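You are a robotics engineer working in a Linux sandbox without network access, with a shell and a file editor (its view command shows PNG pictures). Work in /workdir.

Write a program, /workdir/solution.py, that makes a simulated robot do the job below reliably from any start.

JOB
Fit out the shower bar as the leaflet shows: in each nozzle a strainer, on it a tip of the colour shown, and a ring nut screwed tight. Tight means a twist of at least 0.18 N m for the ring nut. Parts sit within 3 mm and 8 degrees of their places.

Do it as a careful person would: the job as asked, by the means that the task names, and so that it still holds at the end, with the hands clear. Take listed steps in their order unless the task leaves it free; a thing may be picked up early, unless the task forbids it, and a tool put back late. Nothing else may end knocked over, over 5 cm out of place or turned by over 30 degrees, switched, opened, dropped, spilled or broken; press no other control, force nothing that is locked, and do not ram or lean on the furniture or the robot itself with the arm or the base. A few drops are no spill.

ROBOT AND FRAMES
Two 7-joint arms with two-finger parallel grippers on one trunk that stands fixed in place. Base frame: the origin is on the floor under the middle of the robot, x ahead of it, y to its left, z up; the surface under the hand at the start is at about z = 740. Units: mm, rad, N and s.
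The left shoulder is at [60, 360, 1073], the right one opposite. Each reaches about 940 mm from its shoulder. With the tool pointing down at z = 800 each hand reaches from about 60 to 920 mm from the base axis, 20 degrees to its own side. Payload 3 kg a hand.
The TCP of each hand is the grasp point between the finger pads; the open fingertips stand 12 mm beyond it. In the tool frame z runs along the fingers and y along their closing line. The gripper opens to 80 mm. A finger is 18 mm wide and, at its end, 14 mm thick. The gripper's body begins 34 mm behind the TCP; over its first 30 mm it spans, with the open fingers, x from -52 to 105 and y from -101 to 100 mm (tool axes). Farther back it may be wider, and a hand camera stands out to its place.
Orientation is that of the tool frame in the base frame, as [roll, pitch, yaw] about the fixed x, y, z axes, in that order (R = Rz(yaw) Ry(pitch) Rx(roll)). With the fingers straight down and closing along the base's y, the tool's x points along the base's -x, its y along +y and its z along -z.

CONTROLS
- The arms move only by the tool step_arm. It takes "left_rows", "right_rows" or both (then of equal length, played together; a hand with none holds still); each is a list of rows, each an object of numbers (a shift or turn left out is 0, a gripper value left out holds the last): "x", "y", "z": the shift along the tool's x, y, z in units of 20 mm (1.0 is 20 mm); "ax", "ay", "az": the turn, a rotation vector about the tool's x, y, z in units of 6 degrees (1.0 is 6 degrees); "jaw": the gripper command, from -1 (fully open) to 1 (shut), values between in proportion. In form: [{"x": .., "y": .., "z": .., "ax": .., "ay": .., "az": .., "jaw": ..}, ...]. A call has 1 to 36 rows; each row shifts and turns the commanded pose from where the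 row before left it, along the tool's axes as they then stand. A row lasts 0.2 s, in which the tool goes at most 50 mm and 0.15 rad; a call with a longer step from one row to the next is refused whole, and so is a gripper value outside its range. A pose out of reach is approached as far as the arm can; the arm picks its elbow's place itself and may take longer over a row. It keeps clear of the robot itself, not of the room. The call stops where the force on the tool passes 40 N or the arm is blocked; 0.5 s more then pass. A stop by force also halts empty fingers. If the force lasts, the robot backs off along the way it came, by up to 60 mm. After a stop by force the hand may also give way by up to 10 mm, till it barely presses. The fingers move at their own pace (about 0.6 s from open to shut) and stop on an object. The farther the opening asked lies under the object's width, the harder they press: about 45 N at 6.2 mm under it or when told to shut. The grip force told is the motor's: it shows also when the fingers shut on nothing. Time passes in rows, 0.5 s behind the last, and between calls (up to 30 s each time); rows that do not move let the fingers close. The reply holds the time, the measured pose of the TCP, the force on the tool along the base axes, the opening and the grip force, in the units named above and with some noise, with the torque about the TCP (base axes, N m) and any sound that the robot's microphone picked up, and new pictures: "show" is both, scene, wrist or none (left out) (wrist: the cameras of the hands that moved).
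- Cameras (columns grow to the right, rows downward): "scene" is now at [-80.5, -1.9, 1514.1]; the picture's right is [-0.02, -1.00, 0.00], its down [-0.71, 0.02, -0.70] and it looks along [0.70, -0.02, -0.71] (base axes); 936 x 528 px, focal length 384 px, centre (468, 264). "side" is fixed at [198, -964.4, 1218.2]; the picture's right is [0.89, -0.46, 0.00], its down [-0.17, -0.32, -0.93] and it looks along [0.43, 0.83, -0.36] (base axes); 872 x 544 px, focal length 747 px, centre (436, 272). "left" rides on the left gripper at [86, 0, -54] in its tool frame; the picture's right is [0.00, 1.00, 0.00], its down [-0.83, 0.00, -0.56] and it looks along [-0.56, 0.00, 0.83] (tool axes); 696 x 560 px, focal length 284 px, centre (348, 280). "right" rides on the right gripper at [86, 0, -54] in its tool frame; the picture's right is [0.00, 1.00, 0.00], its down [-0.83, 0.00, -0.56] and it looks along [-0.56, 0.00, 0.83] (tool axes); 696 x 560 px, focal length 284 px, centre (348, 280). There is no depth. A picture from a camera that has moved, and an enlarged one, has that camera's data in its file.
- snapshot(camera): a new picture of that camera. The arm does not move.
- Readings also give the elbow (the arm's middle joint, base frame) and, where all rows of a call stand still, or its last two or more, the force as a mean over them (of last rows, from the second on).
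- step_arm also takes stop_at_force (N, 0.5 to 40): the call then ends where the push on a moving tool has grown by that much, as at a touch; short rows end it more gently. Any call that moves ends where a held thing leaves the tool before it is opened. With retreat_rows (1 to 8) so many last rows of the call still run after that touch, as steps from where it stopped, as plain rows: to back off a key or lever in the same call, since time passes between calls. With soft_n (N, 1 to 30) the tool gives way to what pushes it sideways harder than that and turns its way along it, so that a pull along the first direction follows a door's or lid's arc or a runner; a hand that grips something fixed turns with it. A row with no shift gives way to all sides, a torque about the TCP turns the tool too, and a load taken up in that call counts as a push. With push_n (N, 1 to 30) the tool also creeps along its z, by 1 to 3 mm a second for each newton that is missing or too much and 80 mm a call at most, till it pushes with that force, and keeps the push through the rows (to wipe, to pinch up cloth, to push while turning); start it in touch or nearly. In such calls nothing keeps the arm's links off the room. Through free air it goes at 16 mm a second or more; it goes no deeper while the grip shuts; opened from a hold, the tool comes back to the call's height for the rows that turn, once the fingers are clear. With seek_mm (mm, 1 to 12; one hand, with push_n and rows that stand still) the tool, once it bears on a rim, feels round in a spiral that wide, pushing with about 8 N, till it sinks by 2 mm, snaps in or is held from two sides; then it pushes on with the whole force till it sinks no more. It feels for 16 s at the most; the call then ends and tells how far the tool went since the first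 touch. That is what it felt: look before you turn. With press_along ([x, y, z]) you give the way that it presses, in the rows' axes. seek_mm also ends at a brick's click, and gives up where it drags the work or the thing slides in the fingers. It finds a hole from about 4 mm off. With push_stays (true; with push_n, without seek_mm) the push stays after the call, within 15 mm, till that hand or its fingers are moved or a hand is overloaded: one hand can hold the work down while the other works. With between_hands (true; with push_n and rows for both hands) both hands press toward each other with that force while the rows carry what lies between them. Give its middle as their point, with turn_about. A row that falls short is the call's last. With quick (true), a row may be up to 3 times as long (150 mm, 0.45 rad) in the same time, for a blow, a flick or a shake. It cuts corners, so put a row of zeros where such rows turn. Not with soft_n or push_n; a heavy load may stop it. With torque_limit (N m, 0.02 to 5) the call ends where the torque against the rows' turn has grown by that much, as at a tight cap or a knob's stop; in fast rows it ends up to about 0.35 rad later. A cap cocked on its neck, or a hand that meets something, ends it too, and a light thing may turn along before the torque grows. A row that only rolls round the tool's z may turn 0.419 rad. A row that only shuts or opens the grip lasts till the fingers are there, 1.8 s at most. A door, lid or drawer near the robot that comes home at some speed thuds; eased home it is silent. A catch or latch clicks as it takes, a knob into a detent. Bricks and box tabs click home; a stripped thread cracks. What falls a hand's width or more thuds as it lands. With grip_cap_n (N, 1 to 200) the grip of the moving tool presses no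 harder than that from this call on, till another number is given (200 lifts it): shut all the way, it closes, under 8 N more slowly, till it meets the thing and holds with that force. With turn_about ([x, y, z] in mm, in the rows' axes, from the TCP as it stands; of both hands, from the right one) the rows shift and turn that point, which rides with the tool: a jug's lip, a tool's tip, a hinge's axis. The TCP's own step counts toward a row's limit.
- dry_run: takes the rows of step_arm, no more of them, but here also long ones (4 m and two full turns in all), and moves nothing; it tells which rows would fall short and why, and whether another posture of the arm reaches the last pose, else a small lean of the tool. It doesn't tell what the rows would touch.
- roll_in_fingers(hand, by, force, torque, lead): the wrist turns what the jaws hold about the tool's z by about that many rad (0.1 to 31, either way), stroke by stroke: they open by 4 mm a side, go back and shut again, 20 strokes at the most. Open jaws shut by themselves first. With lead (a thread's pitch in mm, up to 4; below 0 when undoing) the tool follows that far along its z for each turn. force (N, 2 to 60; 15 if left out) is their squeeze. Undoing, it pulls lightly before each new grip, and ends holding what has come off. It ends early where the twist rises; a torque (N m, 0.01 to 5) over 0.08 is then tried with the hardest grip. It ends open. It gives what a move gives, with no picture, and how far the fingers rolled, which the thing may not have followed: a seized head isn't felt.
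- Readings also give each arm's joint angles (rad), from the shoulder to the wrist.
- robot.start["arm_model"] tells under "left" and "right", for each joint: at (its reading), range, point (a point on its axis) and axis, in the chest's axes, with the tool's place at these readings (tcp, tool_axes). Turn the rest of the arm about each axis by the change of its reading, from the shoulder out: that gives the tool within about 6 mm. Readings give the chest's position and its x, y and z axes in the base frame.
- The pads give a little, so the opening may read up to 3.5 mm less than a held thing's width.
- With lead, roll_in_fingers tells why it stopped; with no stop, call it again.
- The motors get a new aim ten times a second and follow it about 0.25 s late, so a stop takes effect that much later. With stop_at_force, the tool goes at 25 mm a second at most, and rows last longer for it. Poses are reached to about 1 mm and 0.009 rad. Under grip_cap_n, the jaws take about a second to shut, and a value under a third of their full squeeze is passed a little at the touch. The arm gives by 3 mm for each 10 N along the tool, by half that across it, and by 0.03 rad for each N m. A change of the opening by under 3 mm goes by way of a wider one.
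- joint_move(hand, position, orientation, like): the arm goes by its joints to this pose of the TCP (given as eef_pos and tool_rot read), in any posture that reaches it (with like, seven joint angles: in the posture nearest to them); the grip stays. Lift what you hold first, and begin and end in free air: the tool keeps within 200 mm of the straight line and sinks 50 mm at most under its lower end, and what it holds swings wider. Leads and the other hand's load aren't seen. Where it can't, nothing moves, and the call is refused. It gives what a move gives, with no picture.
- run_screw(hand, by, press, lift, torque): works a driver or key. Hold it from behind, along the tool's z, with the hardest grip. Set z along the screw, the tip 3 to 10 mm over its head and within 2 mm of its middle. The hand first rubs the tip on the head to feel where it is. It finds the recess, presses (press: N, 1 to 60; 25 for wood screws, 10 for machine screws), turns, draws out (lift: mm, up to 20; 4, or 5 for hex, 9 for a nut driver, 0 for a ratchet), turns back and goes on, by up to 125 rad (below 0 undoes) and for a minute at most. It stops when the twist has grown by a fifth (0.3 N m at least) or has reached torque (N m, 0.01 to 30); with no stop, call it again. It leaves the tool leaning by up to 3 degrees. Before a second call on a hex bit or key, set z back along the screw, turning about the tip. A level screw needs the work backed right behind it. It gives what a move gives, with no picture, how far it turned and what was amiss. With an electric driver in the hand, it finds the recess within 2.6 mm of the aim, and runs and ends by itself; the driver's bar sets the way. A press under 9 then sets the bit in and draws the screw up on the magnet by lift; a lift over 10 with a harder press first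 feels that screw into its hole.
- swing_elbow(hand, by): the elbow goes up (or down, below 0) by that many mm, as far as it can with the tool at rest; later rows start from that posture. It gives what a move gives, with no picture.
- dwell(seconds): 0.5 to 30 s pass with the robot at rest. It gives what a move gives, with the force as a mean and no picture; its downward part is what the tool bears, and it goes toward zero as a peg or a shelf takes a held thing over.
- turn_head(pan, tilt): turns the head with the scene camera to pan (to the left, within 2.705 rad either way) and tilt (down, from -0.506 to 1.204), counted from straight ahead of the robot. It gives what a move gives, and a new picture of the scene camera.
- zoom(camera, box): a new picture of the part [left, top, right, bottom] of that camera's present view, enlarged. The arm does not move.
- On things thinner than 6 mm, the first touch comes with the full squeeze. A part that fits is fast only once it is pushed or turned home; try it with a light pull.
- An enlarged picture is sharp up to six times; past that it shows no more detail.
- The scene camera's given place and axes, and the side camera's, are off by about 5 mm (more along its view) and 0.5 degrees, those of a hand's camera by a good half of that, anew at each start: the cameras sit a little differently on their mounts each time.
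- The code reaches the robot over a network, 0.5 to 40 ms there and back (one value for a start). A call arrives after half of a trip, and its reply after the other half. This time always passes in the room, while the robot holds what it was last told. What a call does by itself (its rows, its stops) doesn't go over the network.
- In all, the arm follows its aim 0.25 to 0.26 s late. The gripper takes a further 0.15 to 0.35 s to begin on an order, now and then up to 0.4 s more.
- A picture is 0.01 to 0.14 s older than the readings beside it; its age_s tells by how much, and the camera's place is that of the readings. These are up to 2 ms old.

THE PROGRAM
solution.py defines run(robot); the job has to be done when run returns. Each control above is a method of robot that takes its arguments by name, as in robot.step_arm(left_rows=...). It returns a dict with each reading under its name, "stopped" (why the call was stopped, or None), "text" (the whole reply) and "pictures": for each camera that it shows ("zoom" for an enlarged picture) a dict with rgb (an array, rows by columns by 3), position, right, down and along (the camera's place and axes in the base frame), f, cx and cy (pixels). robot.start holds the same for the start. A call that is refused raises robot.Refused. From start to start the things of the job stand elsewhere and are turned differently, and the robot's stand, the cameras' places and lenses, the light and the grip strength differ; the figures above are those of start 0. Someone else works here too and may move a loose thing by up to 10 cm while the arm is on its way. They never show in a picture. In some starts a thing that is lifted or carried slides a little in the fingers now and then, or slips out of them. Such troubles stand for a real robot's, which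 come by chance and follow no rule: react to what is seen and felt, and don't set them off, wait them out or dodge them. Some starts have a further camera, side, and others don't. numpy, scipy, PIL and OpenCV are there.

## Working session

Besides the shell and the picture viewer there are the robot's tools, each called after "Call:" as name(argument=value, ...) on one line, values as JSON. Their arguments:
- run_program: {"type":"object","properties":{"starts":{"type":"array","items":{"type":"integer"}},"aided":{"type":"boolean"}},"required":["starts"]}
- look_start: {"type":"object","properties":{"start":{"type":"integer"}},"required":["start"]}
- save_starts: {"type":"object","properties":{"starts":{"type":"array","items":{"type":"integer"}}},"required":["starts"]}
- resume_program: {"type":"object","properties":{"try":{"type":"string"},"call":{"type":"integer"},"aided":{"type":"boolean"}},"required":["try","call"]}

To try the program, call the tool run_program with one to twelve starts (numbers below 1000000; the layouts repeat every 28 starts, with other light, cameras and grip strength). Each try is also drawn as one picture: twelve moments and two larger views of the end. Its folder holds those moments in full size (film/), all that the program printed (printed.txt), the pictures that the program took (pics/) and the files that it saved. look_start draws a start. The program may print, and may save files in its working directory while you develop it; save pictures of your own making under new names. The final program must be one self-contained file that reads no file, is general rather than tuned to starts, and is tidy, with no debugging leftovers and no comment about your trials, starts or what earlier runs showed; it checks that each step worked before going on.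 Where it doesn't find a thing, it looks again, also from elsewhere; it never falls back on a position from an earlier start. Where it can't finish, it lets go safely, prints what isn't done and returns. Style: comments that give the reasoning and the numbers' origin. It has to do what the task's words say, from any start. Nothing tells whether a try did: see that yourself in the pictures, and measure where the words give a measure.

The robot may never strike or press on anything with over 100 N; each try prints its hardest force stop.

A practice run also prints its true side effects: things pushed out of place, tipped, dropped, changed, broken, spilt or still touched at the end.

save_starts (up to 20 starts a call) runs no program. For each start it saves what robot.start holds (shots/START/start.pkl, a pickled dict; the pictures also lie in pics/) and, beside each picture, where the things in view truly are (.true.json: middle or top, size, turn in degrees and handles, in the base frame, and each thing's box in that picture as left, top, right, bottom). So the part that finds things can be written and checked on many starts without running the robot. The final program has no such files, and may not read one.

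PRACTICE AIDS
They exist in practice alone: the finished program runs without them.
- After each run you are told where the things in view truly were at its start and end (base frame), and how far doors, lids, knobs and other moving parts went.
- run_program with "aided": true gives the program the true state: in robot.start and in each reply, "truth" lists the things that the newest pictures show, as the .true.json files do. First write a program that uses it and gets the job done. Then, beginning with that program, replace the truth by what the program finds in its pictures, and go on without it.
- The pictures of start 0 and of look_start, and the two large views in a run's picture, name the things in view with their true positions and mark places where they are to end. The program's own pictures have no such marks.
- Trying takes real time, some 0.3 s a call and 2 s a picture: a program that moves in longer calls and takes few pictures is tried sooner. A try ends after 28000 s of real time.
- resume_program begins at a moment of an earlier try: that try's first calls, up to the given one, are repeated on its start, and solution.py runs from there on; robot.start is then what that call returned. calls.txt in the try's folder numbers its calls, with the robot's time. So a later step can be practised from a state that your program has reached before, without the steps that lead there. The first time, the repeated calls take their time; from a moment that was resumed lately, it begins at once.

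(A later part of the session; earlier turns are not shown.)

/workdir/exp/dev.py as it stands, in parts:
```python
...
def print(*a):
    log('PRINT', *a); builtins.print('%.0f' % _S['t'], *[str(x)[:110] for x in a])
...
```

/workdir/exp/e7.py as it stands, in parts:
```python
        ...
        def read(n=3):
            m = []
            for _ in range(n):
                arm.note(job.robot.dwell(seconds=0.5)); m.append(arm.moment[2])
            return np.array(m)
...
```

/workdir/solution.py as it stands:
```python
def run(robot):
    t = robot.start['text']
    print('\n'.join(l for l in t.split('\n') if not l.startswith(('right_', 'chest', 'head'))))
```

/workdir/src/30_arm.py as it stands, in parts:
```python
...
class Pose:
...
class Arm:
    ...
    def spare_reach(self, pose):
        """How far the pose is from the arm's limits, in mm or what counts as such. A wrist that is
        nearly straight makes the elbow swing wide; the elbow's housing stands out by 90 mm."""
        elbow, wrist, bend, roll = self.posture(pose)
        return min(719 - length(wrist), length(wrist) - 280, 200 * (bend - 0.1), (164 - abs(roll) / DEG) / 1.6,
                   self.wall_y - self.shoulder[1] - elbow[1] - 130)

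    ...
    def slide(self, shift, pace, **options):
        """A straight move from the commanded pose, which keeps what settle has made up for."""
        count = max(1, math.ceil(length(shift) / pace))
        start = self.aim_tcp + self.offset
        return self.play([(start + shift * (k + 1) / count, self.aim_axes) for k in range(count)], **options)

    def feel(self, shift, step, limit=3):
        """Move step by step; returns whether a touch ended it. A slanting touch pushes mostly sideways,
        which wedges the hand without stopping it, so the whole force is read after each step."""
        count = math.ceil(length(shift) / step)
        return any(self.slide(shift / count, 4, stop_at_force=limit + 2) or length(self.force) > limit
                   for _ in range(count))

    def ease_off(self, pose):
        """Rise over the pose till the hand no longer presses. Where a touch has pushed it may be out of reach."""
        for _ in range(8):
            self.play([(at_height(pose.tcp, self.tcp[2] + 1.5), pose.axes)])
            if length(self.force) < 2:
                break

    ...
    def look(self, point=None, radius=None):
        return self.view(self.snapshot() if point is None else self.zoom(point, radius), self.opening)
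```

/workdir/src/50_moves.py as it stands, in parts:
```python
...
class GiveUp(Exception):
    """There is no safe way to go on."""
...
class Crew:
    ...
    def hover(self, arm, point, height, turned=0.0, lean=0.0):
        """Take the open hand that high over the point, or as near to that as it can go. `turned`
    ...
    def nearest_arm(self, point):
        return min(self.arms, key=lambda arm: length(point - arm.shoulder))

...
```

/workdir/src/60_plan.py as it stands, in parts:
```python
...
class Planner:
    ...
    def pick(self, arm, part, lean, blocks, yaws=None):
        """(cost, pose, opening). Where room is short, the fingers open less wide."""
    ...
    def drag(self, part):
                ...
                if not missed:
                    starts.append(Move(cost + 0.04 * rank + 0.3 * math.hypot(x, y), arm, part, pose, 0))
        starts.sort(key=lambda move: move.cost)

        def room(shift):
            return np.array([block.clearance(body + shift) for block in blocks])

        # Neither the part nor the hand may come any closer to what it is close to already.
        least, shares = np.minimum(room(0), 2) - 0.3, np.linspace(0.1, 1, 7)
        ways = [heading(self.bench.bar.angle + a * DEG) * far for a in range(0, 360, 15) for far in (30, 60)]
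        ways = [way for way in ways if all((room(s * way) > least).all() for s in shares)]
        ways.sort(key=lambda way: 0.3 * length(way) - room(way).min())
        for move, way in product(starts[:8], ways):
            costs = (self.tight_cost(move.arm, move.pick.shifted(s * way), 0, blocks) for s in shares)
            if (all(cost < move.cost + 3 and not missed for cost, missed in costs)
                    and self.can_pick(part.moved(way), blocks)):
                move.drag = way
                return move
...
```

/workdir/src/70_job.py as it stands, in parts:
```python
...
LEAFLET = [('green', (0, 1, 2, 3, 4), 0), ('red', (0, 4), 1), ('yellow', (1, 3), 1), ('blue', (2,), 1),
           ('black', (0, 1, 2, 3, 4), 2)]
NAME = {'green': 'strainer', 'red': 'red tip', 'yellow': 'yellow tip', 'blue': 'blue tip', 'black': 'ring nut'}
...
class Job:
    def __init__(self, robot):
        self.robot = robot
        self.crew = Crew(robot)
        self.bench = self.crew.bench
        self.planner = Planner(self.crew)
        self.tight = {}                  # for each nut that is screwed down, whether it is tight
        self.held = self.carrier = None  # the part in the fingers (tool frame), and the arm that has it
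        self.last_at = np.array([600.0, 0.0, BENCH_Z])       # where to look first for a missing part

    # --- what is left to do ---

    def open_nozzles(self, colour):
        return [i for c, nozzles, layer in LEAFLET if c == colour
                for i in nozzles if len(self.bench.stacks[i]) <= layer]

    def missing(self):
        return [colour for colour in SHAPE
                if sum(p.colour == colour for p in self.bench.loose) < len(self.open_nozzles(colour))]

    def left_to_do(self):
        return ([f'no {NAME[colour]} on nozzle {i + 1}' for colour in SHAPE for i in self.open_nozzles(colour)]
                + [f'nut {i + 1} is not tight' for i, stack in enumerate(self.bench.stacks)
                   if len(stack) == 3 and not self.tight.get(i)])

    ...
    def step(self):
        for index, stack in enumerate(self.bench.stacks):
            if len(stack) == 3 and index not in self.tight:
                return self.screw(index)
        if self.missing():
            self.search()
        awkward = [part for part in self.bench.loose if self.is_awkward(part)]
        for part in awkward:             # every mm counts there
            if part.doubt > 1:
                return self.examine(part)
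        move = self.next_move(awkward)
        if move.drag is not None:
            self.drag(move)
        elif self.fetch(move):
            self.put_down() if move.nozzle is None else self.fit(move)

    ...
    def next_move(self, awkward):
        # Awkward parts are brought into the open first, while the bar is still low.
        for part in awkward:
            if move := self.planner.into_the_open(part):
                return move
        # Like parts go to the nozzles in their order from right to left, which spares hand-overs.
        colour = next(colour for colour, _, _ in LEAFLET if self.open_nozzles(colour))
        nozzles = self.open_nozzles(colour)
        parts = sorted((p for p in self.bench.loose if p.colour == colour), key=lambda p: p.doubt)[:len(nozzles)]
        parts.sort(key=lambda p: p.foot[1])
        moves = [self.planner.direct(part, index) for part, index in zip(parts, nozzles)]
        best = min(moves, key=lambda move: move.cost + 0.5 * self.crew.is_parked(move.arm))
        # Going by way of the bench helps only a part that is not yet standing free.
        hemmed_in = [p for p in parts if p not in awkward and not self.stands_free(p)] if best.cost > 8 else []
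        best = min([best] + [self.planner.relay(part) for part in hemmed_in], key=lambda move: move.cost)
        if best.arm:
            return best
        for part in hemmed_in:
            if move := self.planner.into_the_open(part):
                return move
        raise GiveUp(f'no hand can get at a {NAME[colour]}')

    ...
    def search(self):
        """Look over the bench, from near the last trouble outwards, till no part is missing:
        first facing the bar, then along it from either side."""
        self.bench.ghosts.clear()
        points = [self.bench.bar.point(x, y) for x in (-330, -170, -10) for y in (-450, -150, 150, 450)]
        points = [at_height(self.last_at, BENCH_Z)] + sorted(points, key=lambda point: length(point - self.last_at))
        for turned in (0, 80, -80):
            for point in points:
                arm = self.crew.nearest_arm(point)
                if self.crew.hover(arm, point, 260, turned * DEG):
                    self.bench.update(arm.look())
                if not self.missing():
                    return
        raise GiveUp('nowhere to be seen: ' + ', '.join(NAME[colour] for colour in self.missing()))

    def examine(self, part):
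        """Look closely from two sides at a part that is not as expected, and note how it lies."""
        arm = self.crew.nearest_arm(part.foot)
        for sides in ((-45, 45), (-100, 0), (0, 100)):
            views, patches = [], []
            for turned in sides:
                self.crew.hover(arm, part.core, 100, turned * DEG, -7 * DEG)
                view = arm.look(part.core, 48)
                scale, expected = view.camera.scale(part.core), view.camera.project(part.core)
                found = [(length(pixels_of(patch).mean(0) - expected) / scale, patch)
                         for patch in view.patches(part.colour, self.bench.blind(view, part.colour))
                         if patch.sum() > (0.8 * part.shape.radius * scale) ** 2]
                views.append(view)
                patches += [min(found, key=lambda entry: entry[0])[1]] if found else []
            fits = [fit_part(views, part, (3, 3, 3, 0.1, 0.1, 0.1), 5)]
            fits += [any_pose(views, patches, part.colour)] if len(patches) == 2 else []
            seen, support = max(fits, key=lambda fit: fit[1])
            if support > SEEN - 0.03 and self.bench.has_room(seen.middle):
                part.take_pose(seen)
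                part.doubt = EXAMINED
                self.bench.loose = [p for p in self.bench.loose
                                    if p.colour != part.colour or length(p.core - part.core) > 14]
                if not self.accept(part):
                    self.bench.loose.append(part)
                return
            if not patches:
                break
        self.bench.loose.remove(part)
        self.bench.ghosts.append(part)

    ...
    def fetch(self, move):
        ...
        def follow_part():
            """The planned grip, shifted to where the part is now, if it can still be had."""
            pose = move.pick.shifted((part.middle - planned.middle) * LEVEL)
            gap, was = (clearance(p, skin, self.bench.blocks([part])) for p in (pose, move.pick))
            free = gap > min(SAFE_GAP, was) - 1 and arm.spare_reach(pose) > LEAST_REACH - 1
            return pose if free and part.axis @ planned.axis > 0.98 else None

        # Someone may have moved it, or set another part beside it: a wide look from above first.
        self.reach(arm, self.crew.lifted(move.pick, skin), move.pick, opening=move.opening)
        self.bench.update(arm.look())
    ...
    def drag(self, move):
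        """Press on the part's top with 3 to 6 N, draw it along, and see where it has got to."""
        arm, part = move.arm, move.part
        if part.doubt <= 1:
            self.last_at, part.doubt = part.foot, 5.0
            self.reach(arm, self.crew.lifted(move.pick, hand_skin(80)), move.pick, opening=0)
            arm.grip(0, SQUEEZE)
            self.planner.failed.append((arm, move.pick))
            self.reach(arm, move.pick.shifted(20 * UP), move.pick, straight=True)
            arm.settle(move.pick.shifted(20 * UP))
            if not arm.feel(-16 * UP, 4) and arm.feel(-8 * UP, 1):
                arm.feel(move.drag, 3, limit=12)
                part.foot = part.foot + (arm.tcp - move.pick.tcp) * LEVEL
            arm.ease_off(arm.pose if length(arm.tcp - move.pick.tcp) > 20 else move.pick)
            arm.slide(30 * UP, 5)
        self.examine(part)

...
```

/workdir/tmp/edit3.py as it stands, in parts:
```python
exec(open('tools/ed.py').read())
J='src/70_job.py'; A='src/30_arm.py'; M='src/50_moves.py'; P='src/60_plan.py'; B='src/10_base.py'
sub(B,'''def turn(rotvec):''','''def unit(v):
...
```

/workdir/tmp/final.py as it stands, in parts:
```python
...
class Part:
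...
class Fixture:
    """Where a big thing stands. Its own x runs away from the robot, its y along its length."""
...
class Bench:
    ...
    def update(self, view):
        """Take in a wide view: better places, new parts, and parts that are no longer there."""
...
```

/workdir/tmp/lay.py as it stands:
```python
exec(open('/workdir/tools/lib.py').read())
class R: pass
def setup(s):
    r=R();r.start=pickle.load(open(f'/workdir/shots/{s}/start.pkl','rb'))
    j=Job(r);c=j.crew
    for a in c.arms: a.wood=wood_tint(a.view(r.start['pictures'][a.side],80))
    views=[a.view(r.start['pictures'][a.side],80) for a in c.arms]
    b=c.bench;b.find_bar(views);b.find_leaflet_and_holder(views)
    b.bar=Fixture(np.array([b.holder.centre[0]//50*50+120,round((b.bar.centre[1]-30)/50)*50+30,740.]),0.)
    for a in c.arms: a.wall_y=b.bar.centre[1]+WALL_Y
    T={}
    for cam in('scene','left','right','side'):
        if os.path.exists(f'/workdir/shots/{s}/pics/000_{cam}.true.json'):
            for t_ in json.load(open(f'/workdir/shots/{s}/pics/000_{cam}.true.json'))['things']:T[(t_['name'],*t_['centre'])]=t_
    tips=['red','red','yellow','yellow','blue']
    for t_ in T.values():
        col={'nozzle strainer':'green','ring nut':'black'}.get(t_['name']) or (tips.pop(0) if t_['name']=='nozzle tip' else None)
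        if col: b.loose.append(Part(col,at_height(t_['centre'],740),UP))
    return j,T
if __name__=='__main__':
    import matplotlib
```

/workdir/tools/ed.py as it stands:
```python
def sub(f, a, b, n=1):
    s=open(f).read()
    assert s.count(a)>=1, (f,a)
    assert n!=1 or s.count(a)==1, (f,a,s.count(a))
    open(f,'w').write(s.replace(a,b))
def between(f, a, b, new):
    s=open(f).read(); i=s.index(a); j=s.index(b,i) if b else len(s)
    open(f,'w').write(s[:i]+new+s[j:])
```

```bash
cd /workdir && cat tmp/t12.py tools/ed.py exp/dev.py exp/drop.py; ls runs | tail -20
```

```text
# offline: standing parts behind the pipe
exec(open('/workdir/tmp/lay.py').read().split("if __name__")[0])
import time
def _p(p): return 'None' if p is None else '%s y%.0f l%.0f' % (p.tcp.round(1),p.yaw / DEG, p.lean / DEG)
j,T=setup(1); b=j.bench; b.leaflet=None; b.holder=None
b.bar=Fixture(np.array([769.,30,740]),0.)
for a in j.crew.arms: a.wall_y=720
for col,x,y in [('yellow',793,58),('yellow',793,30),('yellow',800,0),('yellow',810,0),('yellow',830,0),('black',806,58),('black',806,0),('black',820,0),('green',797,0),('green',797,58)]:
    p=Part(col,np.array([x,y,740.]),UP); b.loose=[p]; out=[];t0=time.time()
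    for n in range(3):
        m=j.planner.into_the_open(p)
        if not m: out.append('NONE');break
        g=clearance(m.pick,hand_skin(m.opening),b.blocks([m.part])); r=m.arm.spare_reach(m.pick)
        if m.drag is not None:
            m.part.foot=m.part.foot+m.drag; out.append('DRAG %s %s gap%.1f reach%.1f'%(m.drag[:2].round(),_p(m.pick),g,r)); continue
        out.append('%s[%s gap%.1f reach%.1f hold%.1f c%.0f]'%(m.arm.side[0],_p(m.pick),g,r,purchase(m.part,m.pick),m.cost)); break
    print(col,x,y,'::',*out,'%.0fs'%(time.time()-t0),flush=True)

def sub(f, a, b, n=1):
    s=open(f).read()
    assert s.count(a)>=1, (f,a)
    assert n!=1 or s.count(a)==1, (f,a,s.count(a))
    open(f,'w').write(s.replace(a,b))
def between(f, a, b, new):
    s=open(f).read(); i=s.index(a); j=s.index(b,i) if b else len(s)
    open(f,'w').write(s[:i]+new+s[j:])


# ======== development harness (not part of the solution) ========
import builtins, sys, time, traceback, pickle
np.set_printoptions(precision=2, suppress=True, linewidth=220)
_LOG = open('log.txt', 'w'); _S = dict(t=0.0, n=0, truth=None, depth=0, job=None, calls=0)
def log(*a):
    builtins.print('%6.1f' % _S['t'], ' ' * _S['depth'], *a, file=_LOG, flush=True)
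def print(*a):
    log('PRINT', *a); builtins.print('%.0f' % _S['t'], *[str(x)[:110] for x in a])
def _p(p): return 'None' if p is None else '%s y%.0f l%.0f' % (p.tcp.round(1), p.yaw / DEG, p.lean / DEG)
def _part(p): return '%s %s t%.1f' % (p.colour, p.foot.round(1), p.tilt / DEG)
def _desc(a):
    if isinstance(a, Move): return 'Move(%.1f %s %s pick %s op %s put %s noz %s drag %s)' % (a.cost, a.arm and a.arm.side, _part(a.part), _p(a.pick), a.opening, _p(a.put), a.nozzle, a.drag)
    if isinstance(a, Part): return _part(a)
    if isinstance(a, Pose): return _p(a)
    if isinstance(a, Arm): return a.side
    return str(a)[:40]
def _trace(cls, name):
    f = getattr(cls, name)
    def g(self, *a, **k):
        log(name, *[_desc(x) for x in a]); _S['depth'] += 1
        try: return f(self, *a, **k)
        finally: _S['depth'] -= 1
    setattr(cls, name, g)
for _n in ('search', 'examine', 'drag', 'fetch', 'put_down', 'screw', 'free_hands', 'let_go', 'stand_back'): _trace(Job, _n)
def _tb(cls, name):
    f = getattr(cls, name)
    def g(*a):
        try: return f(*a)
        except (Trouble, GiveUp): raise
        except Exception: log(traceback.format_exc()); raise
    setattr(cls, name, g)
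_tb(Job, 'step'); _tb(Crew, 'get_bearings')
_fit = Job.fit
def _fit2(self, move):
    log('fit'); _S['depth'] += 1
    try: return _fit(self, move)
    finally: _S['depth'] -= 1
Job.fit = _fit2
_note = Arm.note
def _note2(self, reply):
    _note(self, reply); _S['t'] = max(_S['t'], reply['t']); _S['truth'] = reply.get('truth', _S['truth'])
Arm.note = _note2
_play = Arm.play
def _play2(self, frames, opening=None, **k):
    r = _play(self, frames, opening, **k)
    extra = [l[:100] for l in self.reply['text'].split('\n') if any(w in l for w in ('sound', 'heard', 'thud', 'click', 'crack'))]
    if r or extra or 'torque_limit' in k or k.get('stop_at_force', 9) in (2.5, 4.0, 8.0) or opening == 0:
        log('play', len(frames), k, _p(self.pose), 'err', (self.tcp - frames[-1][0]).round(1), 'w', self.opening, 'g', self.reply[self.side + '_grip_force'], 'F', self.force, 'M', self.moment, (r or '')[:85], *extra)
    return r
Arm.play = _play2
_route = Crew.route
def _route2(s, arm, goal, **k):
    try: return _route(s, arm, goal, **k)
    finally:
        e = np.array(arm.reply[arm.side + '_elbow']) - arm.shoulder; w = arm.tcp - 207 * arm.axes[:, 2]
        log('route', arm.side[0], _p(goal), 'err', (arm.tcp - goal.tcp).round(1), 'q', np.array(arm.reply[arm.side + '_joint angles']).round(1), 'elb %.0f' % (e @ heading(arm.azimuth(w) + math.pi / 2)), 'wall %.0f' % (arm.wall_y - arm.reply[arm.side + '_elbow'][1]))
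Crew.route = _route2
_re = Arm.raise_elbow
def _re2(a):
    r, t, p = a.reply, a.reply['t'], a.tcp; out = _re(a)
    if a.side == 'left' and a.wall_y - r['left_elbow'][1] < 150: log('NEAR route l wall %.0f' % (a.wall_y - r['left_elbow'][1]))
    if a.reply is not r: log('swing', a.side, '%.1fs' % (a.reply['t'] - t), np.array(r[a.side + '_elbow']), np.array(a.reply[a.side + '_elbow']), 'tcp', (a.tcp - p).round(1), a.reply['stopped'])
    return out
Arm.raise_elbow = _re2
_ut = Arm.untwist
def _ut2(a):
    r = a.reply; _ut(a)
    log('untwist', a.side, '%.1fs' % (a.reply['t'] - r['t']), np.array(r[a.side + '_joint angles']), np.array(a.reply[a.side + '_joint angles']), np.array(a.reply[a.side + '_eef_pos']) - r[a.side + '_eef_pos'], a.reply['stopped'])
Arm.untwist = _ut2
def _nut(a):
    near = [x for x in a.reply.get('truth') or [] if x['name'] == 'ring nut' and length(x['centre'] - a.tcp) < 40]
    return '%.0f' % near[0]['yaw'] if near else '?'
_tw = Arm.twist
def _tw2(a, angle, **k):
    r = _tw(a, angle, **k)
    if k.get('pace') == 0.012: _S.setdefault('tw', []).append('%s:%.2f' % (_nut(a), a.moment[2]))
    return r
Arm.twist = _tw2
_gr = Arm.grip
def _gr2(a, *x):
    if _S.get('tw'): log('TWISTS', 'g', a.reply[a.side + '_grip_force'], *_S.pop('tw'))
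    n0 = _nut(a); _gr(a, *x)
    if n0 != '?' and a.tcp[2] > 815: log('NUTYAW', x, n0, '>', _nut(a), 'hand %.0f' % (a.pose.yaw / DEG))
Arm.grip = _gr2
_cal = Crew.calibrate
def _cal2(s, arm):
    _cal(s, arm); log('cal', arm.side, arm.mount[:3], arm.mount[3:] / DEG, 'off', arm.offset, 'bias', arm.bias)
Crew.calibrate = _cal2
_gb = Crew.get_bearings
def _gb2(s):
    _gb(s); log('bar', s.bench.bar, 'leaflet', s.bench.leaflet, 'holder', s.bench.holder)
Crew.get_bearings = _gb2
_upd = Bench.update
def _upd2(s, view):
    old = list(s.loose); _upd(s, view)
    new, gone = [p for p in s.loose if p not in old], [p for p in old if p not in s.loose]
    if new or gone: log('update +', *['%s%s/%.0f' % (p.colour, p.foot[:2].round(), p.doubt) for p in new], '-', *['%s%s' % (p.colour, p.foot[:2].round()) for p in gone])
Bench.update = _upd2
_fp = fit_part
_VIEWS = []
def fit_part(views, guess, slack, roam, frame=np.eye(3), pivot=None, above=-1.0):
    part, support = _fp(views, guess, slack, roam, frame, pivot, above)
    who = sys._getframe(1).f_code.co_name
    if who in ('calibrate', '<genexpr>') : return part, support
    _S['n'] += 1; t = ''
    if _S['truth']:
        near = [x for x in _S['truth'] if x['name'] == {STRAINER: 'nozzle strainer', TIP: 'nozzle tip', NUT: 'ring nut'}.get(part.shape)]
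        if near:
            x = min(near, key=lambda x: length(x['centre'] - part.middle)); t = 'truth %s t%s' % ((x['centre'] - part.middle).round(1), x['tilt'])
    log('#%d' % _S['n'], who, _part(part), 'd', (part.foot - guess.foot), 's %.2f' % support, t)
    v = views[0]; img = np.clip(v.rgb[..., ::-1] * 1.3, 0, 255).astype(np.uint8).copy()
    for uv in v.camera.project(find_marks(v, part, .3, 0, above).points):
        cv2.circle(img, tuple(np.round((uv - .5) * 8).astype(int).tolist()), 9, (255, 0, 255), -1, cv2.LINE_AA, 3)
    cv2.putText(img, '#%d %s %.2f' % (_S['n'], who, support), (8, 28), 0, .9, (255, 255, 255), 2)
    cv2.imwrite('f%03d.jpg' % _S['n'], img, [1, 80])
    _VIEWS.append(dict(n=_S['n'], who=who, guess=(guess.colour, guess.foot, guess.axis), fit=(part.foot, part.axis), support=support, slack=slack, roam=roam, frame=frame, pivot=pivot, above=above,
                       cams=[(v.camera.origin, v.camera.axes, v.camera.f, v.camera.centre) for v in views], hand=(v.hand_tcp, v.hand_axes)))
    return part, support
_ra = rib_angle
def rib_angle(view, nut):
    a = _ra(view, nut)
    near = [x['yaw'] for x in _S['truth'] or [] if x['name'] == 'ring nut' and length(x['centre'] - nut.middle) < 20]
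    if _S.get('tw'): _S['tw'][-1] += '(%.2f)' % (a / DEG)
    else: log('RIBS %.0f' % (a / DEG), 'true', *near, 'err', *[(a / DEG - y + 15) % 30 - 15 for y in near], 'z %.1f' % nut.foot[2])
    return a
_ap = any_pose
def any_pose(views, patches, colour):
    part, support = _ap(views, patches, colour); log('any_pose', _part(part), part.axis, 's %.2f' % support); return part, support
def run(robot):
    t0 = time.time()
    try:
        job = _S['job'] = Job(robot)
        for hook in HOOKS: hook(job)
        job.run()
    except Exception:
        log(traceback.format_exc()); raise
    finally:
        pickle.dump(_VIEWS, open('fits.pkl', 'wb')); log('real', round(time.time() - t0), 'cpu', round(time.process_time()))
HOOKS = []


# deliberate drops, to practise the recovery
def _drop_hook(job):
    seed = int(abs(job.robot.start['left_eef_pos'][0]) * 10) + DROP_SEED
    rng = np.random.default_rng(seed)
    todo = {sh: set(rng.choice(5, n, replace=False).tolist()) for sh, n in ((STRAINER, 1), (TIP, 1), (NUT, 1))}
    count = {STRAINER: -1, TIP: -1, NUT: -1}
    fit, step = job.fit, job.robot.step_arm
    armed = []
    def fit2(move):
        count[move.part.shape] += 1
        if count[move.part.shape] in todo[move.part.shape]: armed.append(move.arm.side)
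        return fit(move)
    job.fit = fit2
    class Proxy:
        def __getattr__(self, name): return getattr(job.robot, name)
        def step_arm(self, **k):
            rows = k.get(armed[0] + '_rows') if armed else None
            if rows and len(rows) > 5:
                armed.pop()
                i = int(rng.integers(0, len(rows) - 4))
                rows[i]['jaw'] = -0.3
                rows += [dict() for _ in range(4)][:36 - len(rows)]
                rows[min(i + 5, len(rows) - 1)]['jaw'] = 1
                log('DROP at row', i, 'of', len(rows))
            return step(**k)
    for arm in job.crew.arms: arm.robot = Proxy()
DROP_SEED = 7
HOOKS.append(_drop_hook)
034_start120
035_start14
035_start15
035_start16
035_start17
035_start18
035_start19
035_start20
036_start14
037_start14
038_start14
039_start1
039_start30
040_start1
040_start2
041_start14
041_start16
041_start19
041_start30
042_start14
```

```bash
cd /workdir && cat tmp/lay.py && cat > tmp/t13.py <<'E'
exec(open('/workdir/tmp/lay.py').read().split("if __name__")[0])
import time
def _p(p): return 'None' if p is None else '%s y%.0f l%.0f' % (p.tcp.round(1),p.yaw / DEG, p.lean / DEG)
j,T=setup(1); b=j.bench; b.leaflet=None; b.holder=None
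b.bar=Fixture(np.array([769.,30,740]),0.)
for a in j.crew.arms: a.wall_y=720
part=Part('yellow',np.array([793,58,740.]),UP); b.loose=[part]
P=j.planner
blocks=b.blocks([part])
print('can_pick map')
for y in range(58,200,10):
    print(y, ' '.join('%5.1f'%min(99,min(P.pick(arm,Part('yellow',np.array([x,y,740.]),UP),lean,blocks)[0] for lean in LEANS[:7] for arm in j.crew.arms)) for x in range(793,850,8)))
print('reach map')
for y in range(58,200,10):
    print(y, ' '.join('%5.1f'%max(j.crew.arms[1].spare_reach(Pose(np.array([x,y,774.]),yaw)) for yaw in [0,-math.pi/2]) for x in range(793,850,8)))
E
python3 tmp/t13.py
```

```text
exec(open('/workdir/tools/lib.py').read())
class R: pass
def setup(s):
    r=R();r.start=pickle.load(open(f'/workdir/shots/{s}/start.pkl','rb'))
    j=Job(r);c=j.crew
    for a in c.arms: a.wood=wood_tint(a.view(r.start['pictures'][a.side],80))
    views=[a.view(r.start['pictures'][a.side],80) for a in c.arms]
    b=c.bench;b.find_bar(views);b.find_leaflet_and_holder(views)
    b.bar=Fixture(np.array([b.holder.centre[0]//50*50+120,round((b.bar.centre[1]-30)/50)*50+30,740.]),0.)
    for a in c.arms: a.wall_y=b.bar.centre[1]+WALL_Y
    T={}
    for cam in('scene','left','right','side'):
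        if os.path.exists(f'/workdir/shots/{s}/pics/000_{cam}.true.json'):
            for t_ in json.load(open(f'/workdir/shots/{s}/pics/000_{cam}.true.json'))['things']:T[(t_['name'],*t_['centre'])]=t_
    tips=['red','red','yellow','yellow','blue']
    for t_ in T.values():
        col={'nozzle strainer':'green','ring nut':'black'}.get(t_['name']) or (tips.pop(0) if t_['name']=='nozzle tip' else None)
        if col: b.loose.append(Part(col,at_height(t_['centre'],740),UP))
    return j,T
if __name__=='__main__':
    import matplotlib
can_pick map
58  99.0  99.0   6.9   5.6   1.5   2.2   2.2   5.0
68  99.0  99.0   6.9   5.6   1.5   1.5   2.2   2.3
78  99.0  99.0   6.9   0.8   1.5   1.5   4.6   6.9
88  99.0  99.0   6.9   1.1   2.5   2.1  99.0   7.3
98  99.0  99.0  99.0   6.4   1.7   2.6   3.9   7.3
108  99.0  99.0  99.0  99.0   3.1   2.6   3.7   3.7
118  99.0  99.0   6.4  99.0   3.2   1.6   7.2   2.3
128  99.0  99.0   6.4  99.0   3.2   0.8   2.2   2.2
138  99.0  99.0   6.4   3.8   3.2   0.8   1.5   2.3
148  99.0  99.0   6.4   3.8   3.2   1.1   4.6   4.7
158  99.0  99.0  99.0   3.8   3.2   1.7   2.4   2.3
168  99.0  99.0  99.0   3.9   0.0   1.7   4.3   7.3
178  99.0  99.0  99.0   3.9   0.0   1.7   2.0   1.6
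188  99.0  99.0  99.0   3.9   0.0   1.5   2.0   1.5
198  99.0  99.0  99.0   3.9   0.0   0.7   1.5   0.9
reach map
58   8.2   0.9  -6.4 -13.8 -21.2 -28.6 -36.0 -43.4
68  12.0   4.6  -2.8 -10.2 -17.6 -25.0 -32.5 -39.9
78  15.6   8.2   0.8  -6.7 -14.1 -21.6 -29.0 -36.5
88  19.1  11.6   4.2  -3.3 -10.7 -18.2 -25.7 -33.2
98  22.5  15.0   7.5   0.0  -7.5 -15.0 -22.5 -30.0
108  25.8  18.3  10.7   3.2  -4.3 -11.9 -19.4 -27.0
118  28.9  21.4  13.8   6.3  -1.3  -8.8 -16.4 -24.0
128  32.0  24.4  16.8   9.3   1.7  -5.9 -13.5 -21.1
138  34.9  27.3  19.7  12.1   4.5  -3.1 -10.8 -18.4
148  37.7  30.1  22.5  14.8   7.2  -0.5  -8.1 -15.8
158  40.4  32.8  25.1  17.5   9.8   2.1  -5.6 -13.3
168  43.0  35.3  27.6  20.0  12.3   4.6  -3.1 -10.8
178  45.4  37.7  30.0  22.3  14.6   6.9  -0.8  -8.6
188  47.8  40.0  32.3  24.6  16.8   9.1   1.4  -6.4
198  50.0  42.2  34.5  26.7  19.0  11.2   3.4  -4.3
```

```bash
cd /workdir && python3 - <<'E'
exec(open('tools/ed.py').read())
f='src/60_plan.py'
sub(f,"np.linspace(0.1, 1, 7)","np.linspace(0.1, 1, 10)")
sub(f,"for a in range(0, 360, 15) for far in (30, 60)]","for a in range(0, 360, 15) for far in (30, 60, 90, 120)]")
E
cat tools/lib.py; python3 tmp/t12.py; grep -n -A14 " drag " runs/039_start1/log.txt runs/040_start*/log.txt | cut -c1-230 | head -90
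```

```text
import glob, json, pickle, sys, os
os.chdir('/workdir')
for f in sorted(glob.glob('src/*.py')):
    exec(compile(open(f).read(), f, 'exec'))
np.set_printoptions(precision=2, suppress=True, linewidth=170)
def load_pic(path):
    c = json.load(open(path[:-4] + '.json')); c['rgb'] = cv2.imread(path)[..., ::-1].copy(); return c
def cam_of(p):
    return Camera(np.array(p['position'], float), np.stack([p['right'], p['down'], p['along']], 1), float(p['f']), np.array([p['cx'], p['cy']], float))
def draw(view, parts, above=-1.0, img=None, col=(255, 0, 255), gain=1.0):
    img = np.clip(view.rgb[..., ::-1] * gain, 0, 255).astype(np.uint8).copy() if img is None else img
    for part in parts:
        m = find_marks(view, part, 0.3, 0, above)
        for uv in view.camera.project(m.points):
            cv2.circle(img, tuple(np.round((uv - .5) * 8).astype(int).tolist()), 9, col, -1, cv2.LINE_AA, 3)
    return img
sys.path.insert(0, 'tools')
from mont import mont
def view_of(d):
    v = View(cv2.imdecode(d['png'], 1), Camera(*d['cam']), d['wood'])
    v.hidden = np.unpackbits(d['hidden'])[:v.hidden.size].reshape(v.hidden.shape) > 0
    return v
def groups(starts, tag, run='009'):
    out = []
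    for s in starts:
        last = None
        for d in pickle.load(open(f'runs/{run}_start{s}/data.pkl', 'rb'))['data']:
            if d['tag'] == tag:
                if last != d['id'] or len(out[-1]) == 3: out.append([])
                out[-1].append(d); d['start'] = s
            last = d['id'] if d['tag'] == tag else None
    return out
yellow 793 58 :: DRAG [23. 87.] [799.5  68.  774. ] y0 l0 gap2.2 reach6.0 l[[816.3 144.9 760. ] y-8 l-0 gap9.4 reach12.7 hold8.0 c8] 6s
yellow 793 30 :: NONE 5s
yellow 800 0 :: NONE 4s
yellow 810 0 :: l[[814.4  -0.  765.7] y-0 l15 gap2.0 reach6.1 hold3.6 c28] 5s
yellow 830 0 :: l[[832.2  -0.  762.7] y-0 l25 gap7.2 reach8.9 hold7.3 c14] 5s
black 806 58 :: DRAG [ 8. 29.] [799.5  68.  777.6] y0 l0 gap4.7 reach6.4 l[[813.8  87.  762. ] y0 l7 gap7.6 reach18.8 hold11.6 c10] 1s
black 806 0 :: l[[810.8  -0.  769.9] y-0 l13 gap1.5 reach5.4 hold4.8 c29] 5s
black 820 0 :: l[[823.6  -0.  767.4] y-0 l20 gap6.5 reach9.1 hold7.7 c14] 5s
green 797 0 :: r[[802.    0.3 779.3] y3 l11 gap2.3 reach9.1 hold2.9 c25] 4s
green 797 58 :: l[[803.4  58.  775.4] y-180 l-3 gap3.8 reach9.0 hold6.0 c15] 4s
```

```bash
cd /workdir && grep -ln "drag" runs/*/log.txt; grep -n -A16 " drag Move" runs/0{38,39,40}_start*/log.txt | cut -c1-250 | head -100
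```

```text
runs/041_start14/log.txt
runs/041_start16/log.txt
runs/041_start19/log.txt
runs/041_start30/log.txtgrep: runs/038_start*/log.txt: No such file or directory
```

```bash
cd /workdir && ls runs/039_start1 runs/040_start1 runs/040_start2 | head -40; cat runs/040_start1/printed.txt | cut -c1-220 | head -70; ls exp tmp | head -80
```

```text
runs/039_start1:
calls.txt
f001.jpg
f002.jpg
f003.jpg
f004.jpg
f005.jpg
f006.jpg
f007.jpg
f008.jpg
f009.jpg
f010.jpg
f011.jpg
f012.jpg
f013.jpg
f014.jpg
f015.jpg
f016.jpg
f017.jpg
f018.jpg
f019.jpg
f020.jpg
f021.jpg
f022.jpg
f023.jpg
f024.jpg
f025.jpg
f026.jpg
f027.jpg
f028.jpg
f029.jpg
f030.jpg
f031.jpg
f032.jpg
f033.jpg
f034.jpg
f035.jpg
f036.jpg
f037.jpg
f038.jpg
81 the right arm does not reach its pose
87 the right arm does not reach its pose
92 the right arm does not reach its pose
96 the right arm does not reach its pose
Traceback (most recent call last):
  File "solution.py", line 2188, in run
    try: one(colour)
         ~~~^^^^^^^^
  File "solution.py", line 2178, in one
    job.carry(put.shifted(25 * UP), put)
    ~~~~~~~~~^^^^^^^^^^^^^^^^^^^^^^^^^^^
  File "solution.py", line 1837, in carry
    self.reach(self.carrier, pose, plan, skin=skin)
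    ~~~~~~~~~~^^^^^^^^^^^^^^^^^^^^^^^^^^^^^^^^^^^^^
  File "solution.py", line 1829, in reach
    self.crew.check(arm, pose, arm.follow([pose], 25)) if straight else self.crew.travel(arm, pose, **options)
                                                                        ~~~~~~~~~~~~~~~~^^^^^^^^^^^^^^^^^^^^^^
  File "solution.py", line 1049, in travel
    self.route(arm, goal, **options)
    ~~~~~~~~~~^^^^^^^^^^^^^^^^^^^^^^
  File "solution.py", line 2046, in _route2
    try: return _route(s, arm, goal, **k)
                ~~~~~~^^^^^^^^^^^^^^^^^^^
  File "solution.py", line 1091, in route
    self.check(arm, goal, stop)
    ~~~~~~~~~~^^^^^^^^^^^^^^^^^
  File "solution.py", line 1100, in check
    raise Trouble(f'the {arm.side} arm does not reach its pose')
<run_path>.Trouble: the right arm does not reach its pose

During handling of the above exception, another exception occurred:

Traceback (most recent call last):
  File "solution.py", line 2190, in run
    print(t); job.free_hands()
              ~~~~~~~~~~~~~~^^
  File "solution.py", line 2014, in g
    try: return f(self, *a, **k)
                ~^^^^^^^^^^^^^^^
  File "solution.py", line 1966, in free_hands
    raise GiveUp('a part cannot be put down')
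<run_path>.GiveUp: a part cannot be put down
exp:
dev.py
drop.py
e1.py
e2.py
e3.py
e4.py
e5.py
e6.py
e7.py
e8.py
r1.py
r2.py
r3.py
r4.py
r5.py
r6.py
rake1.py
torq.py
x.py

tmp:
a.jpg
a.png
a.txt
ap.py
b.jpg
b.txt
cal1.py
cal2.py
clamp.py
col.py
dims.py
edit1.py
edit2.py
edit3.py
final.py
ik.py
lay.py
leaf.jpg
leaf.py
m.jpg
o1.txt
o2.txt
o3.txt
ov.py
plan1.png
plan1.py
plan2.py
plan3.py
plan4.py
probe.py
prof.png
prof.py
rg.py
ribs.png
ribs.py
ribs2.py
ribs3.py
ribs4.py
src_bak5
src_bak6
src_bak7
src_bak8
src_bak9
t1.py
t10.py
t11.py
t11_1.txt
t11_2.txt
t11_3.txt
t11_4.txt
t12.py
t13.py
t2.py
t3.py
t4.py
t5.py
t6.py
t7.py
```

```bash
cd /workdir && cat exp/rake1.py | head -90; cat runs/039_start1/printed.txt | cut -c1-250 | head -40; cat runs/039_start30/printed.txt | cut -c1-250 | head -40
```

```text
def run(robot):
    job = Job(robot); crew, bench = job.crew, job.bench
    crew.get_bearings()
    def truth(arm, part):
        r = robot.snapshot(camera=arm.side)
        name = {STRAINER: 'nozzle strainer', TIP: 'nozzle tip', NUT: 'ring nut'}[part.shape]
        x = min([t for t in r['truth'] if t['name'] == name], key=lambda t: length(t['centre'] - part.middle))
        return np.array(x['centre']), x['tilt'], x['yaw']
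    def drag(arm, part, way, lean=0.0, press=1.5):
        job.examine(part)
        pts = part.hoops(part.shape.section, 72)
        yaw = arm.azimuth(part.foot)
        axes = tool_axes(yaw, lean)
        if part.tilt < STANDING: crest = part.foot + part.shape.height * UP
        else: crest = pts[pts[:, 2] > pts[:, 2].max() - 0.3].mean(0)
        pose = Pose(crest - axes @ [8.0 * np.sign(lean), 0, 12], yaw, lean)
        crew.travel(arm, pose.shifted(30 * UP), opening=0)
        before = truth(arm, part)
        arm.settle(pose.shifted(30 * UP))
        arm.slide(-25 * UP, 5, stop_at_force=4)
        fs = []
        for k in range(10):
            arm.slide(-1 * UP, 1); fs.append('%.1f:%.1f' % (arm.tcp[2] - pose.tcp[2], arm.force[2]))
            if arm.force[2] > 3: break
        f0 = arm.force
        ff = []
        for k in range(3):
            stop = arm.slide(way * 10, 2, stop_at_force=12); ff.append(arm.force)
        arm.slide(30 * UP, 5)
        robot.dwell(seconds=1.5)
        after = truth(arm, part)
        print(part.colour, 't%.0f' % (part.tilt / DEG), 'axis', part.axis, 'way', way, 'lean %.0f' % (lean / DEG), 'moved', after[0] - before[0], 'tilt', before[1], after[1], fs[-4:], *ff)
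        part.foot = part.foot + after[0] - before[0]; part.doubt = 5
    def one(colour):
        parts = [p for p in bench.loose if p.colour == colour]
        part = max(parts, key=lambda p: min(b.clearance(p.middle[None]) for b in bench.blocks([p])))
        move = job.planner.relay(part)
        if not job.fetch(move): return
        arm = move.arm
        spot = job.planner.free_spots(np.array([600., 0, 740]))[0]
        yaw = arm.azimuth(spot)
        put = Pose(spot.copy(), yaw, move.pick.lean - 56 * DEG)
        put.tcp[2] = max(BENCH_Z - (job.held.hoops(part.shape.section) @ put.axes[2]).min(), BENCH_Z + 2 - (hand_skin(56) @ put.axes[2]).min())
        job.carry(put.shifted(25 * UP), put)
        arm.slide(-25 * UP, 2, stop_at_force=4)
        part = job.let_go(); part.doubt = 5; bench.loose.append(part)
        robot.dwell(seconds=3)
        job.examine(part)
        for k in range(5):
            along = unit(part.axis * LEVEL); side = np.cross(UP, along)
            drag(crew.nearest_arm(part.foot), part, [along, -along, unit(along + side), -unit(along + side), side][k])
        job.examine(part)
    for colour in ('red', 'black', 'green'):
        try: one(colour)
        except Trouble as t:
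            print(t); job.free_hands()
116 red t0 axis [-0. -0.  1.] way [-1.  0.  0.] lean 0 moved [-30.   0.   0.] tilt 0 0 ['0.4:-0.2', '0.3:2.4', '0.3:2.3', '0.3:5.0'] [2.  0.  6.9] [2.5 0.  6.8] [2.2 0.7 6.7]
147 red t0 axis [-0. -0.  1.] way [1. 0. 0.] lean -14 moved [30.  0.  0.] tilt 0 0 ['0.7:0.3', '0.2:2.1', '0.2:2.0', '0.2:5.8'] [-2.7  0.3  8.7] [-0.6 -0.7  6.4] [-0.6 -0.4  6.4]
164 no fetch
226 black t1 axis [0.   0.01 1.  ] way [-1.  0.  0.] lean 0 moved [-24.  -1.   0.] tilt 0 0 ['1.8:0.0', '1.8:0.2', '1.1:0.6', '1.1:4.3'] [1.  0.2 4.9] [0.5 1.  5.9] [ 1.7 -0.2  6.7]
256 black t0 axis [0.   0.01 1.  ] way [1. 0. 0.] lean -14 moved [21. -1.  0.] tilt 0 0 ['1.7:0.1', '0.9:0.6', '0.8:1.7', '0.7:5.1'] [-2.   0.   5.3] [-1.   0.   2.5] [-1.9 -0.6  6.5]
275 no fetch
330 green t1 axis [ 0.01 -0.    1.  ] way [-1.  0.  0.] lean 0 moved [16. 64. -8.] tilt 0 81 ['0.6:0.8', '0.1:1.1', '0.1:2.4', '0.1:5.6'] [-0.5  0.9  7.4] [-2.   0.6  5.5] [0.4 0.1 0.8]
360 green t79 axis [-0.51  0.84  0.18] way [1. 0. 0.] lean -14 moved [13. -4.  0.] tilt 81 82 ['1.4:-0.3', '0.3:-0.1', '0.1:1.8', '0.0:3.9'] [-1.7  1.4  3.2] [-0.3  0.2  3.7] [ 0.7 -0.1  0.1]
377 no fetch
110 red t0 axis [-0. -0.  1.] way [-1.  0.  0.] lean 0 moved [-31.   0.   0.] tilt 0 0 ['1.7:-0.4', '0.9:0.1', '0.5:2.2', '0.4:3.1'] [1.1 0.2 5.6] [ 1.3 -0.7  5. ] [1.4 0.  4.9]
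142 red t0 axis [-0.  0.  1.] way [1. 0. 0.] lean -14 moved [29.  1.  0.] tilt 0 0 ['1.7:-0.1', '1.1:0.6', '1.1:2.6', '1.0:7.3'] [-0.4 -0.7  4.8] [-1.2  0.4  8.2] [-2.5 -0.5  9. ]
160 no fetch
Traceback (most recent call last):
  File "solution.py", line 2174, in run
    job.put_down(); part = bench.loose[-1]
    ~~~~~~~~~~~~^^
  File "solution.py", line 2014, in g
    try: return f(self, *a, **k)
                ~^^^^^^^^^^^^^^^
  File "solution.py", line 1868, in put_down
    self.carry(put.shifted(25 * UP), put)
    ~~~~~~~~~~^^^^^^^^^^^^^^^^^^^^^^^^^^^
  File "solution.py", line 1837, in carry
    self.reach(self.carrier, pose, plan, skin=skin)
    ~~~~~~~~~~^^^^^^^^^^^^^^^^^^^^^^^^^^^^^^^^^^^^^
  File "solution.py", line 1829, in reach
    self.crew.check(arm, pose, arm.follow([pose], 25)) if straight else self.crew.travel(arm, pose, **options)
                                                                        ~~~~~~~~~~~~~~~~^^^^^^^^^^^^^^^^^^^^^^
  File "solution.py", line 1049, in travel
    self.route(arm, goal, **options)
    ~~~~~~~~~~^^^^^^^^^^^^^^^^^^^^^^
  File "solution.py", line 2046, in _route2
    try: return _route(s, arm, goal, **k)
                ~~~~~~^^^^^^^^^^^^^^^^^^^
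  File "solution.py", line 1091, in route
    self.check(arm, goal, stop)
    ~~~~~~~~~~^^^^^^^^^^^^^^^^^
  File "solution.py", line 1098, in check
    raise Trouble(stop)
<run_path>.Trouble: stopped in row 14 (right hand): the held thing left the tool; the commanded pose is now the measured one
```

```bash
cd /workdir && python3 - <<'E'
exec(open('tools/ed.py').read())
f='src/70_job.py'
between(f,"            if not arm.feel(-16 * UP, 4) and arm.feel(-8 * UP, 1):","            arm.slide(30 * UP, 5)","""            pose = move.pick
            if not arm.feel(-16 * UP, 4) and arm.feel(-8 * UP, 1):
                arm.feel(move.drag, 3, limit=12)
                pose = arm.pose
                part.foot = part.foot + (pose.tcp - move.pick.tcp) * LEVEL
            arm.ease_off(pose)
""")
sub(f,"""       # where to look first for a missing part
""","""       # where to look first for a missing part
        self.lost = []                   # the colours that the last search left missing
""")
sub(f,"""    def missing(self):
        return [colour for colour in SHAPE
                if sum(p.colour == colour for p in self.bench.loose) < len(self.open_nozzles(colour))]
""","""    def colour_due(self):
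        return next(colour for colour, _, _ in LEAFLET if self.open_nozzles(colour))

    def at_hand(self, colour):
        return [part for part in self.bench.loose if part.colour == colour]

    def missing(self):
        \"\"\"A colour for each part that is needed and not known to be anywhere.\"\"\"
        return [colour for colour in SHAPE for _ in self.open_nozzles(colour)[len(self.at_hand(colour)):]]
""")
sub(f,"""        if self.missing():
            self.search()
""","""        # What one search has not turned up is looked for again when the work can go no further without it.
        if len(self.missing()) > len(self.lost) or not self.at_hand(self.colour_due()):
            return self.search()
""")
sub(f,"""        colour = next(colour for colour, _, _ in LEAFLET if self.open_nozzles(colour))
        nozzles = self.open_nozzles(colour)
        parts = sorted((p for p in self.bench.loose if p.colour == colour), key=lambda p: p.doubt)[:len(nozzles)]
""","""        colour = self.colour_due()
        nozzles = self.open_nozzles(colour)
        parts = sorted(self.at_hand(colour), key=lambda p: p.doubt)[:len(nozzles)]
""")
between(f,"        for turned in (0, 80, -80):\n            for point in points:","    def examine(self","""        for turned, point in product((0, 80, -80), points):
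            arm = self.crew.nearest_arm(point)
            if self.crew.hover(arm, point, 260, turned * DEG):
                self.bench.update(arm.look())
            if len(self.missing()) <= len(self.lost) and self.at_hand(self.colour_due()):
                break
        self.lost = self.missing()
        if not self.at_hand(self.colour_due()):
            raise GiveUp('nowhere to be seen: ' + ', '.join(NAME[colour] for colour in self.lost))

""")
E
sed -n '/    def step/,/    def is_awk/p;/    def search/,/    def examine/p' src/70_job.py; awk 'length>120' src/*.py
```

```text
    def step(self):
        for index, stack in enumerate(self.bench.stacks):
            if len(stack) == 3 and index not in self.tight:
                return self.screw(index)
        # What one search has not turned up is looked for again when the work can go no further without it.
        if len(self.missing()) > len(self.lost) or not self.at_hand(self.colour_due()):
            return self.search()
        awkward = [part for part in self.bench.loose if self.is_awkward(part)]
        for part in awkward:             # every mm counts there
            if part.doubt > 1:
                return self.examine(part)
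        move = self.next_move(awkward)
        if move.drag is not None:
            self.drag(move)
        elif self.fetch(move):
            self.put_down() if move.nozzle is None else self.fit(move)

    def is_awkward(self, part):
    def search(self):
        """Look over the bench, from near the last trouble outwards, till no part is missing:
        first facing the bar, then along it from either side."""
        self.bench.ghosts.clear()
        points = [self.bench.bar.point(x, y) for x in (-330, -170, -10) for y in (-450, -150, 150, 450)]
        points = [at_height(self.last_at, BENCH_Z)] + sorted(points, key=lambda point: length(point - self.last_at))
        for turned, point in product((0, 80, -80), points):
            arm = self.crew.nearest_arm(point)
            if self.crew.hover(arm, point, 260, turned * DEG):
                self.bench.update(arm.look())
            if len(self.missing()) <= len(self.lost) and self.at_hand(self.colour_due()):
                break
        self.lost = self.missing()
        if not self.at_hand(self.colour_due()):
            raise GiveUp('nowhere to be seen: ' + ', '.join(NAME[colour] for colour in self.lost))

    def examine(self, part):
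```

```bash
cd /workdir && python3 - <<'E'
exec(open('tools/ed.py').read())
f='src/70_job.py'
sub(f,"        self.lost = []                   # the colours that the last search left missing\n","        self.lost = 0                    # how many parts the last search left missing\n")
sub(f,"""        # What one search has not turned up is looked for again when the work can go no further without it.
        if len(self.missing()) > len(self.lost) or not self.at_hand(self.colour_due()):
""","""        if self.is_short():
""")
sub(f,"""    def left_to_do(self):
""","""    def is_short(self):
        \"\"\"Is a search called for? What one has not turned up waits till the work can go no further without it.\"\"\"
        return len(self.missing()) > self.lost or not self.at_hand(self.colour_due())

    def left_to_do(self):
""")
sub(f,"""            if len(self.missing()) <= len(self.lost) and self.at_hand(self.colour_due()):
                break
        self.lost = self.missing()
        if not self.at_hand(self.colour_due()):
            raise GiveUp('nowhere to be seen: ' + ', '.join(NAME[colour] for colour in self.lost))
""","""            if not self.is_short():
                break
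        self.lost = len(self.missing())
        if self.is_short():
            raise GiveUp('nowhere to be seen: ' + ', '.join(NAME[colour] for colour in self.missing()))
""")
E
awk 'length>120' src/*.py; cat src/*.py exp/dev.py > solution.py; python3 -m pyflakes solution.py 2>&1 | head; python3 -c "import ast;ast.parse(open('solution.py').read())"
```

```text
python3.13: No module named pyflakes
```

Call:
run_program(starts=[14], aided=true)

```text
start 14: the program ran to its end; ended at 1512 s after 1027 calls; force stops 0; side effects: none; picture: runs/043_start14/film.png
truly, at the start (base frame, mm): nozzle strainer middle [544.0, 182.0, 758.0], turned 144.0 degrees; nozzle tip middle [727.0, 114.0, 751.0], turned -11.0 degrees; nozzle strainer middle [598.0, 158.0, 758.0], turned -118.0 degrees; nozzle tip middle [799.0, 257.0, 751.0], turned 18.0 degrees; nozzle strainer middle [586.0, 252.0, 758.0], turned -23.0 degrees; nozzle tip middle [823.0, -185.0, 751.0], turned 47.0 degrees; nozzle strainer middle [700.0, 432.0, 758.0], turned 24.0 degrees; nozzle strainer middle [803.0, 312.0, 758.0], turned -75.0 degrees; nozzle tip middle [679.0, -112.0, 751.0], turned -48.0 degrees; ring nut middle [762.0, -233.0, 753.0], turned 107.0 degrees; ring nut middle [647.0, 13.0, 753.0], turned 49.0 degrees; ring nut middle [621.0, -262.0, 753.0], turned 137.0 degrees; ring nut middle [552.0, -248.0, 753.0], turned -10.0 degrees; ring nut middle [731.0, 30.0, 753.0], turned -34.0 degrees; strainer holder middle [660.0, 265.0, 747.0], turned -90.0 degrees; leaflet middle [955.0, 117.0, 873.0], turned -83.0 degrees
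truly, at the end (base frame, mm): nozzle strainer middle [770.0, -40.0, 804.0], turned 128.0 degrees; nozzle tip middle [770.0, 171.0, 828.0], turned 12.0 degrees; nozzle strainer middle [770.0, -109.0, 804.0], turned -150.0 degrees; nozzle tip middle [770.0, 101.0, 828.0], turned -31.0 degrees; nozzle strainer middle [770.0, 30.0, 804.0], turned -39.0 degrees; nozzle tip middle [770.0, 31.0, 828.0], turned 89.0 degrees; nozzle strainer middle [770.0, 171.0, 804.0], turned 8.0 degrees; nozzle tip middle [771.0, -40.0, 828.0], turned 172.0 degrees; nozzle strainer middle [770.0, 101.0, 804.0], turned -92.0 degrees; nozzle tip middle [770.0, -109.0, 828.0], turned -67.0 degrees; ring nut middle [770.0, 30.0, 812.0], turned 69.0 degrees; ring nut middle [770.0, 170.0, 812.0], turned 27.0 degrees; ring nut middle [770.0, -110.0, 812.0], turned 115.0 degrees; ring nut middle [770.0, -40.0, 812.0], turned -31.0 degrees; ring nut middle [770.0, 100.0, 812.0], turned 116.0 degrees; strainer holder middle [660.0, 265.0, 747.0], turned -90.0 degrees
1253 stopped in row 10 (left hand): the held thing left the tool; the commanded pose is now the measured one
1512 The shower bar is fitted out.
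```

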